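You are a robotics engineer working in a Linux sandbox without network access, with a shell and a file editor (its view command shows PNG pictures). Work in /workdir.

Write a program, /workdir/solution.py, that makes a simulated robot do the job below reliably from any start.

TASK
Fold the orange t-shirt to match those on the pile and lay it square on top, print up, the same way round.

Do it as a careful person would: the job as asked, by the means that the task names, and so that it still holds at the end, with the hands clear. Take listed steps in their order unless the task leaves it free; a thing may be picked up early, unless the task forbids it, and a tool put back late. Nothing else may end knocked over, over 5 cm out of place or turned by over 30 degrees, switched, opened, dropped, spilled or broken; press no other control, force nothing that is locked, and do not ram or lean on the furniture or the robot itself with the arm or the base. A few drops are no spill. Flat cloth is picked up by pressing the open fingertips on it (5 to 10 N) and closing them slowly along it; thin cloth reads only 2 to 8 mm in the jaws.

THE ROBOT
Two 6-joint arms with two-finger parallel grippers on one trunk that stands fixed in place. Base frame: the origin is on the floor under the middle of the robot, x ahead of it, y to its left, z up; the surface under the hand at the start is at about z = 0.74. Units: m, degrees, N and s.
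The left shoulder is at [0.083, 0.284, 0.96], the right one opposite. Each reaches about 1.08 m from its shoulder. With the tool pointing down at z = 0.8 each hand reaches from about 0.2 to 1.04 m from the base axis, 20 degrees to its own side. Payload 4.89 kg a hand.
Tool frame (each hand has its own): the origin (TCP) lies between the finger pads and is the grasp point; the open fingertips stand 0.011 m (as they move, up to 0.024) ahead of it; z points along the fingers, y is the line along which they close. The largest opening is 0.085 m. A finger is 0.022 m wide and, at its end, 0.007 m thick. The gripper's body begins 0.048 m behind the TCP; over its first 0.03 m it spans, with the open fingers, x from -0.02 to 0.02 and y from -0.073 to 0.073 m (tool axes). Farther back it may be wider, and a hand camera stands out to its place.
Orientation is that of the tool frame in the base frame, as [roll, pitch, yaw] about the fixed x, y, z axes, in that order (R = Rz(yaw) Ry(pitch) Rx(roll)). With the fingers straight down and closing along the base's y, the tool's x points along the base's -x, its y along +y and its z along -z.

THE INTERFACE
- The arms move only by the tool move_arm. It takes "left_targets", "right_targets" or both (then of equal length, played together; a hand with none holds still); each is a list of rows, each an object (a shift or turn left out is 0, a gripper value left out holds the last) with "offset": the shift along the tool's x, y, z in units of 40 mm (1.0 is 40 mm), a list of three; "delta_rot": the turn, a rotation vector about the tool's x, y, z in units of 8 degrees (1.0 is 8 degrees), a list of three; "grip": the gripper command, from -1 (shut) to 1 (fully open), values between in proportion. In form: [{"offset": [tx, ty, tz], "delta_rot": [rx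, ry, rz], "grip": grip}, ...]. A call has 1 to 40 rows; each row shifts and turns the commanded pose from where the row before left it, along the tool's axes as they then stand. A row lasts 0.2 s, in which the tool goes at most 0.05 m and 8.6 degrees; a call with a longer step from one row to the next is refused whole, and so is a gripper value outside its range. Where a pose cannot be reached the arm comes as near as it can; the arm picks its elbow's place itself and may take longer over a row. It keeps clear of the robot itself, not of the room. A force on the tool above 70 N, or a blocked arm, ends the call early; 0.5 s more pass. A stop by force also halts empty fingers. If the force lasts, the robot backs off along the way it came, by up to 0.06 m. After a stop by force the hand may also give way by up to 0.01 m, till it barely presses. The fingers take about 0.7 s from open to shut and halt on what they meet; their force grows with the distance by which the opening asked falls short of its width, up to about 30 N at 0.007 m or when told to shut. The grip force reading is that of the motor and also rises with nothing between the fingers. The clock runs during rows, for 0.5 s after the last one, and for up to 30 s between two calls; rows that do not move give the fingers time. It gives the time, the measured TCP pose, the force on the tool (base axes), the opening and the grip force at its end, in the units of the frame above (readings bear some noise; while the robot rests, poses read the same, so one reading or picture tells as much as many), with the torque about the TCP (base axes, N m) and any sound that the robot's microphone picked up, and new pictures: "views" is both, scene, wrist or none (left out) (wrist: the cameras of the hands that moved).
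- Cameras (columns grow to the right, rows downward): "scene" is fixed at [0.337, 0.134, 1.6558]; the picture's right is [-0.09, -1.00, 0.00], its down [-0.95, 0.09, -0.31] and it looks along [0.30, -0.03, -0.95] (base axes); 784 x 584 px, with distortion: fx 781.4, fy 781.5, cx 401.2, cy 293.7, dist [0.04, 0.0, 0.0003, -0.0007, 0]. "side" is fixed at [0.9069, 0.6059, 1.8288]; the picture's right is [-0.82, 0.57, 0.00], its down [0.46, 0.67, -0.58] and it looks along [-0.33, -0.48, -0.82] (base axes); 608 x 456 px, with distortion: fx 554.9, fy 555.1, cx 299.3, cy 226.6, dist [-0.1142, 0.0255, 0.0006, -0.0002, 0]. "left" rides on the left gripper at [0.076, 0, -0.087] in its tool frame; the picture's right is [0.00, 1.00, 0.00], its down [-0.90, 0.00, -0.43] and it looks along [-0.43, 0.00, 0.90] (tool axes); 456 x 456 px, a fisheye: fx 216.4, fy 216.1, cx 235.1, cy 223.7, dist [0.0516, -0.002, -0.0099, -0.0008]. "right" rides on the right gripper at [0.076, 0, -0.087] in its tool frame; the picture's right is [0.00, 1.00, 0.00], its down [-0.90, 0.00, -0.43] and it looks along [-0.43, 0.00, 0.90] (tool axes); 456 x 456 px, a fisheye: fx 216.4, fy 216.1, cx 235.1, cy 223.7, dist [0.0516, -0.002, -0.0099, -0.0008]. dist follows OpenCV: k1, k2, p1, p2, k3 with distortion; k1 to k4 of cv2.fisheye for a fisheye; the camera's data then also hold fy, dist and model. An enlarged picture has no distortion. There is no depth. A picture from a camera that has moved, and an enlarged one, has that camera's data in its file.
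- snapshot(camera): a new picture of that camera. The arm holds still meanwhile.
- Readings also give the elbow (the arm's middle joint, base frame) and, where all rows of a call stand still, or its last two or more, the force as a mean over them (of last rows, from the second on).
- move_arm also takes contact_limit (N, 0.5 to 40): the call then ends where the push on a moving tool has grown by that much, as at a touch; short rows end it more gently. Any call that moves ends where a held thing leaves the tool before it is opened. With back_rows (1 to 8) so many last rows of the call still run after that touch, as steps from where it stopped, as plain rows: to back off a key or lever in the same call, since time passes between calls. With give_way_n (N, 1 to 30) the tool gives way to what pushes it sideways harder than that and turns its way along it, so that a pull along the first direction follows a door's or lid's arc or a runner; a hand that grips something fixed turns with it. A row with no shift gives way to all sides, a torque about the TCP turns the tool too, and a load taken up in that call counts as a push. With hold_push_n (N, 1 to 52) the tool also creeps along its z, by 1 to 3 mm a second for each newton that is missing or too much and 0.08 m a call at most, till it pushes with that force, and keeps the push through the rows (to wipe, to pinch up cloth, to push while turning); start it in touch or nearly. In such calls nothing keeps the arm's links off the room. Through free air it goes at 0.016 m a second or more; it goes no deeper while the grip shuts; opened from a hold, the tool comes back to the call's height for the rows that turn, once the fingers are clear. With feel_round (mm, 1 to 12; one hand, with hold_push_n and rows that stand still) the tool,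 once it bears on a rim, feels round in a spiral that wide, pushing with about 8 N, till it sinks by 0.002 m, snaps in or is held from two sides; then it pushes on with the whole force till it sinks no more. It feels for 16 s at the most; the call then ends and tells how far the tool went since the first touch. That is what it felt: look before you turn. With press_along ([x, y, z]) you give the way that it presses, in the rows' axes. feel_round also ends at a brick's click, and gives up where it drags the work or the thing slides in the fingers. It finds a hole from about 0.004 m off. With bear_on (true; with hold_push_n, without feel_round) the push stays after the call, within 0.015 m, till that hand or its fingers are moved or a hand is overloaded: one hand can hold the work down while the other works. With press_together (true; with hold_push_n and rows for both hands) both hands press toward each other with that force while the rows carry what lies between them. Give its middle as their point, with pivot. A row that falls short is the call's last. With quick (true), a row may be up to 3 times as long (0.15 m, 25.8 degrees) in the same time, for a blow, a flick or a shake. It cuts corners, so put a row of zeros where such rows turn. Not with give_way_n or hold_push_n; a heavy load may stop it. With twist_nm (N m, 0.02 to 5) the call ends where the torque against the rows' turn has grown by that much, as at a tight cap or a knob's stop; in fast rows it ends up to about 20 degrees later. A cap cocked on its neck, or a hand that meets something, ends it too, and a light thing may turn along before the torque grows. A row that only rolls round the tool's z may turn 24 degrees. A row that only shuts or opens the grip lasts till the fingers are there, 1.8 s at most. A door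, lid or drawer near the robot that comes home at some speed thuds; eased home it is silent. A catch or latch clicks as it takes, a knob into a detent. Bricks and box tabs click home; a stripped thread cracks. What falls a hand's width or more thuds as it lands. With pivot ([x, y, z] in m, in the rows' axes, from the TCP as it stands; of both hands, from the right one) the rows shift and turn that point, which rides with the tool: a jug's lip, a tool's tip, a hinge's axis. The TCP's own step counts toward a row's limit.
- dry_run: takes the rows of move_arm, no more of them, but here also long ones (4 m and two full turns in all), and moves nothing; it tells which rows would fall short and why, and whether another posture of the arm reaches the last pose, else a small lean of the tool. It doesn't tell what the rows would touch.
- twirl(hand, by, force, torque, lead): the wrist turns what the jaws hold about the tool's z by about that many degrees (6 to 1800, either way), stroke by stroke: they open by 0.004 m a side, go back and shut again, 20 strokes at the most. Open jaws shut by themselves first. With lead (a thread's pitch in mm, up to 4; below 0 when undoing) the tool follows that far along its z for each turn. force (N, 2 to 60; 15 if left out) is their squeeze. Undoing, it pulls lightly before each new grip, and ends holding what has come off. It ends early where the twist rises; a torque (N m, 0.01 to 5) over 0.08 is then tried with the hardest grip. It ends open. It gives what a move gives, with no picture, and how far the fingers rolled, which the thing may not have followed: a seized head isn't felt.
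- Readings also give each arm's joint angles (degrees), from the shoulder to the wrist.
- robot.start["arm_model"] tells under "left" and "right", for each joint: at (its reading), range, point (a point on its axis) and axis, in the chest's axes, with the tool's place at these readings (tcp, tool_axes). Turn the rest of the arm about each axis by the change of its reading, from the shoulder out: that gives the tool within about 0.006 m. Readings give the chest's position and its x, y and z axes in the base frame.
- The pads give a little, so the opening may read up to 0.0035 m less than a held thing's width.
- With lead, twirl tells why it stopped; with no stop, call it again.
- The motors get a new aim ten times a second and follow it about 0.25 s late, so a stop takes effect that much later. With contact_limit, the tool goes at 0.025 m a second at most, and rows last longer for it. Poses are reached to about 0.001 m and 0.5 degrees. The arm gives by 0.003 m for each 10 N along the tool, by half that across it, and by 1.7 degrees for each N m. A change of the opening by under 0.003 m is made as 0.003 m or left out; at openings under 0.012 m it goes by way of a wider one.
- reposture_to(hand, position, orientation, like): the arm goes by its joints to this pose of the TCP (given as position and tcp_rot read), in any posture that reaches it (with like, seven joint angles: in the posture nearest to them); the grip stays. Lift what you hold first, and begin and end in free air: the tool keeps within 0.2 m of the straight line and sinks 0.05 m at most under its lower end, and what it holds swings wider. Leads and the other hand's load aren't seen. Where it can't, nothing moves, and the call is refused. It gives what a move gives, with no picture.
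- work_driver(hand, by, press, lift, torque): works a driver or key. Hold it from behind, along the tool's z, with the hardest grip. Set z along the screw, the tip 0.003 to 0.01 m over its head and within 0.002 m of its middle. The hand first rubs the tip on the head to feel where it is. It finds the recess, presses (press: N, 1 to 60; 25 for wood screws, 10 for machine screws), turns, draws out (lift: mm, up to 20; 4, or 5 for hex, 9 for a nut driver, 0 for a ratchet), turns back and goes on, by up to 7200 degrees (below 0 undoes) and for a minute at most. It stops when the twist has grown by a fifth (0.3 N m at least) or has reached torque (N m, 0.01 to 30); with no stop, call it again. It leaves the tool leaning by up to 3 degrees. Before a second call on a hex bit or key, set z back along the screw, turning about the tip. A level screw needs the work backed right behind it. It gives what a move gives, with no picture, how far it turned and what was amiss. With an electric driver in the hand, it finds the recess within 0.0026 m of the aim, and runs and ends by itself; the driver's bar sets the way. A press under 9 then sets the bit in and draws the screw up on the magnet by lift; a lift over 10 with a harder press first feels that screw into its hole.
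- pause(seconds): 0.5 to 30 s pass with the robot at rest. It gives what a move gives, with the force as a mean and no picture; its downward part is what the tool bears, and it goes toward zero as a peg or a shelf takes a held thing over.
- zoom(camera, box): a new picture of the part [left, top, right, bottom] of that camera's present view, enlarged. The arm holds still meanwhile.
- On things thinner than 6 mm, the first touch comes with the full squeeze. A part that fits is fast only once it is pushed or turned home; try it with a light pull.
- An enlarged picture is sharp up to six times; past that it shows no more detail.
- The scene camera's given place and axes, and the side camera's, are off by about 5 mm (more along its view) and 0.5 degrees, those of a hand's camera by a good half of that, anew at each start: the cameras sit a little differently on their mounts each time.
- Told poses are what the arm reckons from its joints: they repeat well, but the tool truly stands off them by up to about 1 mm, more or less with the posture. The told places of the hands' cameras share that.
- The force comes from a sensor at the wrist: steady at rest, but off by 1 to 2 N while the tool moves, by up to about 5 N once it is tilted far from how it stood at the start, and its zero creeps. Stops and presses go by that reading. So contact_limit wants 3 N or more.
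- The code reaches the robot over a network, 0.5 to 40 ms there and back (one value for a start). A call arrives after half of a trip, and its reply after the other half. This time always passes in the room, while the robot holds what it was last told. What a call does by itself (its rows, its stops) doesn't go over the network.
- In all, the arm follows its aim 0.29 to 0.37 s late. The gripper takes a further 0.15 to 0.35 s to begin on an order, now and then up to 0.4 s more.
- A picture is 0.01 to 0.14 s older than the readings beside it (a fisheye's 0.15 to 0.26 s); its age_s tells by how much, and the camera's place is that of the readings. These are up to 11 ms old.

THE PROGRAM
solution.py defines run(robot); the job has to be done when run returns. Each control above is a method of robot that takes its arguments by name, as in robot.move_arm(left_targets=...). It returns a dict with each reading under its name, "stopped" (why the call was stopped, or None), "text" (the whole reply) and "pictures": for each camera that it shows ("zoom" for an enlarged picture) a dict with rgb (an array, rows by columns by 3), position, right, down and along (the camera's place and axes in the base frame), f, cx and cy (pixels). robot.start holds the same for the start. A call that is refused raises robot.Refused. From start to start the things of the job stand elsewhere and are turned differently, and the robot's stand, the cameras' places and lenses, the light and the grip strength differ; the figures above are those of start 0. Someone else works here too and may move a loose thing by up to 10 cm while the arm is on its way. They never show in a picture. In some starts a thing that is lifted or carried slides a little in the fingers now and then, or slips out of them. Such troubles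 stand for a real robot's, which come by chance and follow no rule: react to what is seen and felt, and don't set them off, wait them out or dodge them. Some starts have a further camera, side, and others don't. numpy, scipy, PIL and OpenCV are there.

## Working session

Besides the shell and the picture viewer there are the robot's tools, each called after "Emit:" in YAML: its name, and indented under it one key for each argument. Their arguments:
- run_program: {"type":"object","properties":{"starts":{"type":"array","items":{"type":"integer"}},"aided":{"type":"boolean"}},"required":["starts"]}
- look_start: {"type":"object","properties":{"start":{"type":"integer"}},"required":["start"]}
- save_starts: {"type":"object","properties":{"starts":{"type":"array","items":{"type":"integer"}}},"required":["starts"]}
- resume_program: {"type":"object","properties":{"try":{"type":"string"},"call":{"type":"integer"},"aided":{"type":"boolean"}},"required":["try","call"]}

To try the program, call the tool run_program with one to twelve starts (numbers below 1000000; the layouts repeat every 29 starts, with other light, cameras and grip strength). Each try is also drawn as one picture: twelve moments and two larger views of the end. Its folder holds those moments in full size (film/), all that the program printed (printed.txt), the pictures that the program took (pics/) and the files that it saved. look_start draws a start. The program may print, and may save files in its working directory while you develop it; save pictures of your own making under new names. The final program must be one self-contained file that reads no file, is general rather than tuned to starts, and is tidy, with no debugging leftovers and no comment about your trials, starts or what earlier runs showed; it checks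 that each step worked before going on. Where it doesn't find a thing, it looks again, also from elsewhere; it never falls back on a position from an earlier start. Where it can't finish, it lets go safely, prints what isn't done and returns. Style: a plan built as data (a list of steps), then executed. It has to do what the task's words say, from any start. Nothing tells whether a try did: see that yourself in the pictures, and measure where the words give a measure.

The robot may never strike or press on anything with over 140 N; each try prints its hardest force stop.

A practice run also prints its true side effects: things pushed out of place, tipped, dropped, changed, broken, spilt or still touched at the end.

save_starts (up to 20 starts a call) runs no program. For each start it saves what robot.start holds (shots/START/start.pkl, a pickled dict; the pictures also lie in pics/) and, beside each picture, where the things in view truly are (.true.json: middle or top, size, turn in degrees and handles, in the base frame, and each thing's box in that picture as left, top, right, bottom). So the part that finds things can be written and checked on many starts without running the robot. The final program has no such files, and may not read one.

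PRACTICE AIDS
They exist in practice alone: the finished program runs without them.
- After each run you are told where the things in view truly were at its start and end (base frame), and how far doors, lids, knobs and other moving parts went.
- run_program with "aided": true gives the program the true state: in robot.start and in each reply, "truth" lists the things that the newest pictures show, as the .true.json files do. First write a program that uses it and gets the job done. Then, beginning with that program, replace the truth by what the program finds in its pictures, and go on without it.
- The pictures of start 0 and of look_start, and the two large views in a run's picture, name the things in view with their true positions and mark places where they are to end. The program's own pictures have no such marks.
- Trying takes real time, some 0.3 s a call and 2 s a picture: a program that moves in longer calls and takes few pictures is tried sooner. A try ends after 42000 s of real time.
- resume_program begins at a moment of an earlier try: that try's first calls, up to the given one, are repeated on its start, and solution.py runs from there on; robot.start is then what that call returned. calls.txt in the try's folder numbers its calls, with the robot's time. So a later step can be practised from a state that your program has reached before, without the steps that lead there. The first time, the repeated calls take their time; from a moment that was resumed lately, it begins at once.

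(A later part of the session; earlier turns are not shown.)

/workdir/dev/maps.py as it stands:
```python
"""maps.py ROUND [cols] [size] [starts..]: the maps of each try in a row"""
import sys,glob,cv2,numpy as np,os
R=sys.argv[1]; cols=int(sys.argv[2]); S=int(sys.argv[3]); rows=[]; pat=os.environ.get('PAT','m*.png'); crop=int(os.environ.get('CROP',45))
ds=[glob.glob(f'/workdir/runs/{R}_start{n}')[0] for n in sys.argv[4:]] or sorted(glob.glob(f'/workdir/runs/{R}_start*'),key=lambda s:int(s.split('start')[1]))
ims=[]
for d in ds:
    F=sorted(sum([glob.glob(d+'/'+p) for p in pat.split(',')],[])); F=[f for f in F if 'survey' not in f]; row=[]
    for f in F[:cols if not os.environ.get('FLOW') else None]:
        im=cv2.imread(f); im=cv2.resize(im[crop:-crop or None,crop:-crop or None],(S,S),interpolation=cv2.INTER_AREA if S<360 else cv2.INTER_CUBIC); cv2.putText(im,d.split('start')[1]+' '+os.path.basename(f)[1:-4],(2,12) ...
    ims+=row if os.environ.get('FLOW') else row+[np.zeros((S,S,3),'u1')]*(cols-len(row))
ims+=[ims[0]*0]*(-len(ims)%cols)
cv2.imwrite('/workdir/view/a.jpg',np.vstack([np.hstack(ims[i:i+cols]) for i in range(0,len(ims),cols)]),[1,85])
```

```bash
cd /workdir && cat dev/cloth.py | head -150; ls runs/010_start24 runs/010_start24/film | head -60; cat runs/010_start24/printed.txt | head -80
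```

```text
"""Rough XPBD two-layer t-shirt. Coordinates are relative to ORG."""
import numpy as np, cv2
from scipy.spatial import Delaunay, cKDTree
from jit import jit, inline, CONST
ORG=np.array([0.6,0.0,0.74])
NECK=(0.053,0.0); SH=(0.147,0.045); ST=(0.267,0.122); SU=(0.208,0.213); AP=(0.169,0.190); HEM=(0.168,0.468)
def make_mesh(sp=0.013):
    def seg(a,b):
        n=max(1,round(np.hypot(a[0]-b[0],a[1]-b[1])/sp)); return [np.array(a)+(np.array(b)-np.array(a))*i/n for i in range(n)]
    m=lambda p:(-p[0],p[1]); panels=[]
    for face,depth in ((0,0.055),(1,0.010)):
        pts=[]; tag=[]
        def add(a,b,name,seam):
            for i,p in enumerate(seg(a,b)): pts.append(p); tag.append((name,i) if seam or i==0 else None)
        for a,b,nm,sm in [(NECK,SH,'a',1),(SH,ST,'b',1),(ST,SU,'c',0),(SU,AP,'d',1),(AP,HEM,'e',1),(HEM,m(HEM),'f',0),(m(HEM),m(AP),'g',1),(m(AP),m(SU),'h',1),(m(SU),m(ST),'i',0),(m(ST),m(SH),'j',1),(m(SH),m(NECK),'k',1)]: add(a,b,nm,sm)
        n=13 if face==0 else 8
        for i in range(n):
            t=np.pi*i/n
            pts.append(np.array([-NECK[0]*np.cos(t),depth*np.sin(t)]) if face==0 else np.array([-NECK[0]*(1-2*i/n),depth*np.sin(t)])); tag.append(('n',0) if i==0 else None)
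        poly=np.array(pts,'f4'); nb=len(pts); rng=np.random.default_rng(face)
        for r,v in enumerate(np.arange(0.003*face,0.47,sp*0.866)):
            for u in np.arange(-22,23)*sp+(r%2)*sp/2+face*sp/4:
                if cv2.pointPolygonTest(poly*1000,(float(u*1000),float(v*1000)),True)>sp*550: pts.append(np.array([u,v])+rng.normal(0,sp*.08,2)); tag.append(None)
        P=np.array(pts)
        for it in range(4):
            T=Delaunay(P).simplices
            cr=(P[T[:,1]]-P[T[:,0]]); c2=P[T[:,2]]-P[T[:,0]]; ar=np.abs(cr[:,0]*c2[:,1]-cr[:,1]*c2[:,0])
            T=T[[cv2.pointPolygonTest(poly*1000,tuple(map(float,c*1000)),False)>0 and a>1e-6 for c,a in zip(P[T].mean(1),ar)]]
            if it<2:
                S=np.zeros_like(P); n=np.zeros(len(P)); np.add.at(S,T.ravel(),np.repeat(P[T].mean(1),3,0)); np.add.at(n,T.ravel(),1); P[nb:]=0.6*P[nb:]+0.4*(S/np.maximum(n,1)[:,None])[nb:]
        panels.append((P,T if face==0 else T[:,::-1],tag))
    uv=[]; face=[]; ids={}; tris=[]; tf=[]
    for f,(P,T,tag) in enumerate(panels):
        ix=[]
        for p,t in zip(P,tag):
            if t in ids: ix.append(ids[t]); face[ids[t]]=0
            else:
                if t: ids[t]=len(uv)
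                ix.append(len(uv)); uv.append(p); face.append(1-2*f)
        tris.append(np.array(ix)[T]); tf+=[f]*len(T)
    return np.array(uv),np.array(face),np.vstack(tris).astype('i4'),np.array(tf)
def colour_order(idx,N):
    used=[set() for _ in range(N)]; col=[]
    for r in idx:
        c=0; u=set().union(*[used[i] for i in r])
        while c in u: c+=1
        col.append(c)
        for i in r: used[i].add(c)
    return np.argsort(col,kind='stable')
# P: 0 dt,1 h,2 mu self,3 mu table,4 alpha stretch,5 alpha squeeze,6 drag,7 damp, 8 margin, 9 horizon, 10 mu finger, 11 edge damping
@inline
def closest_pt(p,a,b,c):
    ab=b-a; ac=c-a; ap=p-a
    d1=dot(ab,ap); d2=dot(ac,ap); aa=dot(ab,ab); bb=dot(ab,ac); cc=dot(ac,ac)
    q=1.0/(aa*cc-bb*bb+1e-16); s=(cc*d1-bb*d2)*q; t=(aa*d2-bb*d1)*q
    if s<0.0:
        s=0.0; t=min(max(d2/cc,0.0),1.0)
    elif t<0.0:
        t=0.0; s=min(max(d1/aa,0.0),1.0)
    elif s+t>1.0:
        t=min(max((d2-d1-bb+aa)/(aa+cc-2.0*bb),0.0),1.0); s=1.0-t
    return s,t,ap-ab*s-ac*t
@inline
def closest_ee(a,b,c,d):
    u=b-a; v=d-c; r=a-c
    aa=dot(u,u); bb=dot(u,v); ee=dot(v,v); cc=dot(u,r); ff=dot(v,r)
    s=min(max((bb*ff-cc*ee)/(aa*ee-bb*bb+1e-13),0.0),1.0)
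    t=min(max((bb*s+ff)/ee,0.0),1.0)
    s=min(max((bb*t-cc)/aa,0.0),1.0)
    return s,t,r+u*s-v*t
@inline
def cell(p):
    g=floor(p*vec(50.0,50.0,50.0,0.0))
    return toint(X(g)),toint(Y(g)),toint(Z(g))
@jit
def build(x,idx,n,k,cen,start,items,keys,scen):
    for i in range(32770): sti(start,i,0)
    for i in range(n):
        p=ld(x,ldi(idx,i*k))+ld(x,ldi(idx,i*k+1))
        if k==3: p=(p+ld(x,ldi(idx,i*k+2)))*0.333333
        else: p=p*0.5
        st(cen,i,p); a,b,c=cell(p)
        h=((a&31)<<10)+((b&31)<<5)+((c+4)&31); sti(keys,i,h); sti(start,h+2,ldi(start,h+2)+1)
    for i in range(32769): sti(start,i+1,ldi(start,i+1)+ldi(start,i))
    for i in range(n):
        h=ldi(keys,i)+1; j=ldi(start,h); sti(items,j,i); st(scen,j,ld(cen,i)); sti(start,h,j+1)
    return 0
@jit
def broad_pt(x,N,T,ruv,tuv,start,items,scen,P,out,cap):
    R=ldf(P,1)+ldf(P,8); Q=R+0.0095; Q2=Q*Q; R2=R*R; n=0
    for i in range(N):
        p=ld(x,i); u=ld(ruv,i); a0,b0,c0=cell(p-Q); a1,b1,c1=cell(p+Q)
        for a in range(a0,a1+1):
            for b in range(b0,b1+1):
                for c in range(c0,c1+1):
                    h=((a&31)<<10)+((b&31)<<5)+((c+4)&31)
                    for j in range(ldi(start,h),ldi(start,h+1)):
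                        d=ld(scen,j)-p
                        if dot(d,d)>Q2: continue
                        t=ldi(items,j); d=ld(tuv,t)-u
                        if dot(d,d)<0.0003: continue
                        t=t*3; i1=ldi(T,t); i2=ldi(T,t+1); i3=ldi(T,t+2)
                        s1,s2,d=closest_pt(p,ld(x,i1),ld(x,i2),ld(x,i3))
                        if dot(d,d)<R2 and n<cap and i!=i1 and i!=i2 and i!=i3:
                            sti(out,n,i); sti(out,n+1,i1); sti(out,n+2,i2); sti(out,n+3,i3); n+=4
    return n
@jit
def broad_ee(x,N,E,euv,start,items,scen,P,out,cap):
    R=ldf(P,1)+ldf(P,8); Q=sqrt(R*R+0.00019); Q2=Q*Q; R2=R*R; n=0
    for k in range(N):
        p=ld(scen,k); i=ldi(items,k); u=ld(euv,i); a0,b0,c0=cell(p-Q); a1,b1,c1=cell(p+Q)
        i0=ldi(E,i+i); i1=ldi(E,i+i+1); pa=ld(x,i0); pb=ld(x,i1)
        for a in range(a0,a1+1):
            for b in range(b0,b1+1):
                for c in range(c0,c1+1):
                    h=((a&31)<<10)+((b&31)<<5)+((c+4)&31); lo=ldi(start,h)
                    if lo<=k: lo=k+1
                    for j in range(lo,ldi(start,h+1)):
                        d=ld(scen,j)-p
                        if dot(d,d)>Q2: continue
                        t=ldi(items,j); d=ld(euv,t)-u
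                        if dot(d,d)<0.0004: continue
                        i2=ldi(E,t+t); i3=ldi(E,t+t+1)
                        s1,s2,d=closest_ee(pa,pb,ld(x,i2),ld(x,i3))
                        if dot(d,d)<R2 and n<cap and i0!=i2 and i0!=i3 and i1!=i2 and i1!=i3:
                            sti(out,n,i0); sti(out,n+1,i1); sti(out,n+2,i2); sti(out,n+3,i3); n+=4
    return n
@inline
def emit(v,w,K,n,src,j,i0,i1,i2,i3,k,d,h,hor):
    l2=dot(d,d); q=rsqrt(l2+1e-14); nn=d*q
    rv=ld(v,i0)*X(k)+ld(v,i1)*Y(k)+ld(v,i2)*Z(k)+ld(v,i3)*W(k)
    if l2*q<h+0.0005+hor*(0.4*sqrt(dot(rv,rv))+max(-dot(rv,nn),0.0)) and n<900000:
        kw=k*(ldf(w,i0)*vec(1.0,0.0,0.0,0.0)+ldf(w,i1)*vec(0.0,1.0,0.0,0.0)+ldf(w,i2)*vec(0.0,0.0,1.0,0.0)+ldf(w,i3)*vec(0.0,0.0,0.0,1.0))
        st(K,n,ld(src,j>>2)); st(K,n+1,k); st(K,n+2,kw/(dot(kw,k)+0.05)); st(K,n+3,nn); n+=4
    return n
@jit
def narrow(x,v,w,P,K,A,B,na,nb):
    h=ldf(P,1); hor=ldf(P,9); n=0
    for j in range(0,na,4):
        i0=ldi(A,j); i1=ldi(A,j+1); i2=ldi(A,j+2); i3=ldi(A,j+3)
        s,t,d=closest_pt(ld(x,i0),ld(x,i1),ld(x,i2),ld(x,i3))
        k=vec(1.0,-1.0,0.0,0.0)+s*vec(0.0,1.0,-1.0,0.0)+t*vec(0.0,1.0,0.0,-1.0)
        n=emit(v,w,K,n,A,j,i0,i1,i2,i3,k,d,h,hor)
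    for j in range(0,nb,4):
        i0=ldi(B,j); i1=ldi(B,j+1); i2=ldi(B,j+2); i3=ldi(B,j+3)
        s,t,d=closest_ee(ld(x,i0),ld(x,i1),ld(x,i2),ld(x,i3))
        if min(min(s,t),1.0-max(s,t))<0.01: continue
        k=vec(1.0,0.0,-1.0,0.0)+s*vec(-1.0,1.0,0.0,0.0)+t*vec(0.0,0.0,1.0,-1.0)
        n=emit(v,w,K,n,B,j,i0,i1,i2,i3,k,d,h,hor)
    return n
runs/010_start24:
calls.txt
film
film.png
log.txt
m005_survey.png
m007_take_tip.png
m015_take_opposite_tip.png
m024_find_shoulders.png
m034_find_shoulders.png
m043_check_flat.png
m050_check_flat.png
m057_check_flat.png
m066_fold_sleeves.png
m075_fold_corners.png
pics
printed.txt
solution.py

runs/010_start24/film:
00_0s.png
01_23s.png
02_36s.png
03_62s.png
04_81s.png
05_98s.png
06_111s.png
07_127s.png
08_146s.png
09_158s.png
10_169s.png
11_175s.png
```

View /workdir/start0/pics/000_scene.png

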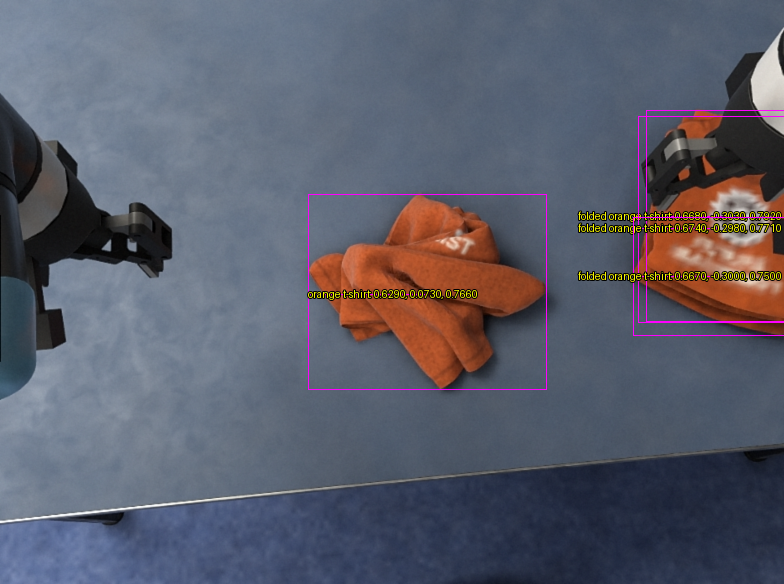

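```bash
cd /workdir && FLOW=1 PAT='m*check_flat.png,m*fold_*.png,m*check_strip.png' python3 dev/maps.py 010 7 240; ls runs/010_*/m*.png | wc -l
```

```text
117
```

View /workdir/view/a.jpg

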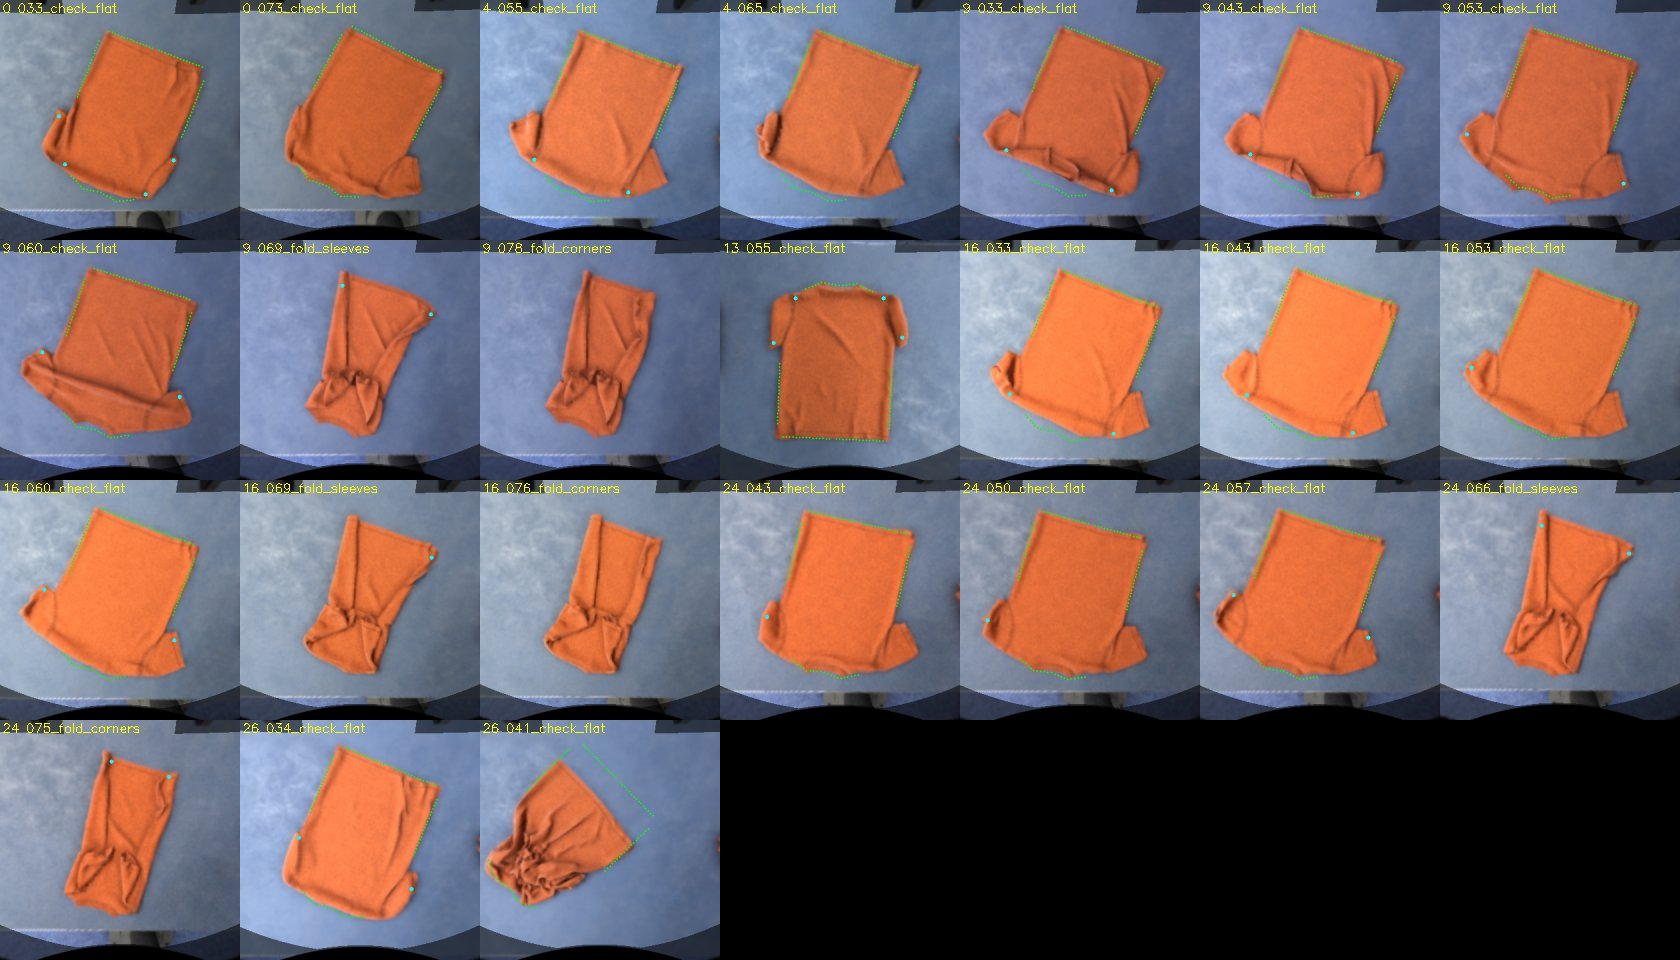

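```bash
cd /workdir && sed -n '/^def take_opposite_tip/,/^def check_flat/p' dev/src_010/c_job.py; grep -h variant runs/010_start{0,4,5,6,9,13,16,19,21,24,26,28}/log.txt | cut -c1-330; FLOW=1 PAT='m*find_shoulders.png' python3 dev/maps.py 010 8 215
```

```text
def take_opposite_tip(job):
    """Hang the shirt from the held tip, trail it onto the table and pinch its far end."""
    arms, hand, other = job.arms, job.free_hand, job.pile_hand
    down = pointing_down(closing_yaw(hand, job.work.across) + TWIST)

    def over(u, height):
        return {hand: holding(hand, job.work.at(SIDE[hand] * u, 0.16), TABLE_Z + height, down)}

    landing = job.work.at(-SIDE[hand] * 0.08, 0.16)
    arms.move({hand: arms.raised(hand, 0.2)}, over(-0.25, 0.62))
    arms.move(over(-0.19, 0.56), over(0.1, 0.47), over(0.37, 0.24))
    arms.check_grip([hand])
    arms.move({other: viewing(other, landing, 0.36), "pace": 2.5}, {other: Goal()})
    cloth = job.cloth(job.picture(other), landing)
    tip, inward = cloth.tip(np.linalg.norm(cloth.points - arms.tip(hand)[:2], axis=1))
    pinch(arms, {other: Bite(tip + 0.014 * inward, inward)})


def draw_down(arms, frame, span, yaws, start, end, hang):
    """Lay hanging cloth out behind the hands as they go from v = start to v = end, and let go."""
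    path = ((0.25, hang - 0.045), (0.93, 0.07), (1, 0.016))
    arms.move(*[held(frame, span - 0.01 * (part == 1), start + part * (end - start), TABLE_Z + height, yaws)
                for part, height in path])
    arms.check_grip(HANDS)
    let_go(arms, HANDS)


def farthest_start(frame, span, z, yaws, wanted):
    return next((v for v in np.arange(wanted, 0.3, -0.01) if all(held(frame, span, v, z, yaws).values())), 0.3)


def spread(job):
    """Stretch the shirt between its two tips and draw it down onto the table."""
    arms, work = job.arms, job.work
    yaws = {hand: closing_yaw(hand, work.across) for hand in HANDS}
    start, end = (farthest_start(work, 0.52, 1.12, yaws, 0.46), 0.08) if WAY < 0 else (0.03, 0.41)
    arms.move({job.pile_hand: arms.raised(job.pile_hand, 0.1)}, held(work, 0.46, start, 1.12, yaws, pace=1.5))
    span = pull_taut(arms, work, DIAGONAL + 0.02)
    draw_down(arms, work, span, yaws, start, end, 0.35)
    job.ridge = Frame(work.at(0, end), work.angle + (180 if WAY < 0 else 0)), span


def diagonal_fit(cloth, ridge, span, side):
    """The shirt's frame if it lies folded along a ridge from one side's sleeve to the other's hem."""
    skew = np.degrees(np.arctan2(HEM[1] - CUFF_TOP[1], HEM[0] + CUFF_TOP[0]))
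    turned = Frame(np.zeros(2), ridge.angle - side * np.sign(ridge.along[0]) * skew)
    guess = Frame(ridge.at(side * span / 2, 0) - turned.at(side * 0.25, 0.125), turned.angle)
    edge = np.hstack([outline((0, 0.008), NECK, SHOULDER, (0.22, 0.092)), one_side(SLEEVE_EDGE, -side)])
    frame, _ = cloth.fit(guess, edge, 0.03, 12)
    return frame, cloth.misfit(frame, edge)


def find_shoulders(job):
    """See which tips were held. If they were both sleeves, take a sleeve and the opposite hem."""
    ridge, span = job.ridge
    job.seen = cloth = job.see(ridge.at(0, -0.16))
    job.shirt, misfit = min((diagonal_fit(cloth, ridge, span, side) for side in (1, -1)), key=lambda fit: fit[1])
    if misfit < 0.008:
        return
    edge = np.hstack([SIDE_EDGE, HEM_EDGE])
    body, _ = cloth.fit(Frame(ridge.at(0, 0.135), ridge.angle + 180), edge)
    if cloth.misfit(body, edge) > 0.008:
        raise Setback("the shirt's shoulders don't lie open")
    bites = {}
    for hand, (u, v) in ((job.free_hand, (1, 0)), (job.pile_hand, (0.7, 0.7))):
        us, vs = body.coords(cloth.points)
        tip, inward = cloth.tip(SIDE[hand] * u * us + v * vs)
        bites[hand] = Bite(tip + 0.014 * inward, inward)
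    pinch(job.arms, bites)
    job.arms.move({hand: job.arms.raised(hand, 0.1) for hand in HANDS})
    return "spread the shirt"


def lay_flat(job):
    """Lift the shirt by its shoulders and draw it down flat, hem first."""
    arms, work, shirt = job.arms, job.work, job.shirt
    job.pulls = 0
    bites = {}
    for hand in HANDS:
        inward = unit(shirt.along - SIDE[hand] * 0.55 * shirt.across)
        v = np.interp(HOLD_U, *zip(NECK, SHOULDER, CUFF_TOP))
        edge = job.seen.edge(shirt.at(SIDE[hand] * HOLD_U, v), -inward)
        if edge is None:
            raise Setback("a shoulder isn't to be seen")
        bites[hand] = Bite(edge + 0.013 * inward, shirt.along)
    yaws = pinch(arms, bites)
    yaws = {hand: yaw + (work.angle - shirt.angle + 90) % 180 - 90 for hand, yaw in yaws.items()}
    span = np.linalg.norm(bites["left"].point - bites["right"].point)
    hang = HEM[1] - v - 0.005
    start = farthest_start(work, span, TABLE_Z + hang + 0.03, yaws, HEM[1] + 0.09)
    arms.move({hand: arms.raised(hand, 0.15) for hand in HANDS},
              held(work, span - 0.025, start, TABLE_Z + hang + 0.05, yaws, pace=1.3))
    span = pull_taut(arms, work, span + 0.06)
    draw_down(arms, work, span, yaws, start, v + 0.012, hang)


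def check_flat(job):
variant {'setbacks': 2, 'tmax': 165, 'SIZE_TOLERANCE': 0.2, 'lenient': ('evenly',), 'views': ('stack',), 'side': ('stack',), 'DEEP': 'a', 'HOLD_U': 0.135}
variant {'setbacks': 2, 'tmax': 165, 'SIZE_TOLERANCE': 0.2, 'lenient': ('evenly',), 'views': ('stack',), 'side': ('stack',), 'DEEP': 'b'}
variant {'setbacks': 2, 'tmax': 165, 'SIZE_TOLERANCE': 0.2, 'lenient': ('evenly',), 'views': ('stack',), 'side': ('stack',), 'DEEP': 'c', 'HOLD_U': 0.17}
variant {'setbacks': 2, 'tmax': 165, 'SIZE_TOLERANCE': 0.2, 'lenient': ('evenly',), 'views': ('stack',), 'side': ('stack',), 'DEEP': 'a'}
variant {'setbacks': 2, 'tmax': 165, 'SIZE_TOLERANCE': 0.2, 'lenient': ('evenly',), 'views': ('stack',), 'side': ('stack',), 'DEEP': 'b', 'WAY': -1, 'HOLD_U': 0.17}
variant {'setbacks': 2, 'tmax': 165, 'SIZE_TOLERANCE': 0.2, 'lenient': ('evenly',), 'views': ('stack',), 'side': ('stack',), 'DEEP': 'c', 'HOLD_U': 0.135, 'TWIST': 50}
variant {'setbacks': 2, 'tmax': 165, 'SIZE_TOLERANCE': 0.2, 'lenient': ('evenly',), 'views': ('stack',), 'side': ('stack',), 'DEEP': 'a', 'HOLD_U': 0.17, 'TWIST': 50}
variant {'setbacks': 2, 'tmax': 165, 'SIZE_TOLERANCE': 0.2, 'lenient': ('evenly',), 'views': ('stack',), 'side': ('stack',), 'DEEP': 'b', 'HOLD_U': 0.17, 'TWIST': -50}
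variant {'setbacks': 2, 'tmax': 165, 'SIZE_TOLERANCE': 0.2, 'lenient': ('evenly',), 'views': ('stack',), 'side': ('stack',), 'DEEP': 'c', 'WAY': -1}
variant {'setbacks': 2, 'tmax': 165, 'SIZE_TOLERANCE': 0.2, 'lenient': ('evenly',), 'views': ('stack',), 'side': ('stack',), 'DEEP': 'c', 'TWIST': -50}
variant {'setbacks': 2, 'tmax': 165, 'SIZE_TOLERANCE': 0.2, 'lenient': ('evenly',), 'views': ('stack',), 'side': ('stack',), 'DEEP': 'b', 'HOLD_U': 0.135, 'TWIST': 50}
variant {'setbacks': 2, 'tmax': 165, 'SIZE_TOLERANCE': 0.2, 'lenient': ('evenly',), 'views': ('stack',), 'side': ('stack',), 'DEEP': 'a', 'WAY': -1, 'HOLD_U': 0.17, 'TWIST': -50}
```

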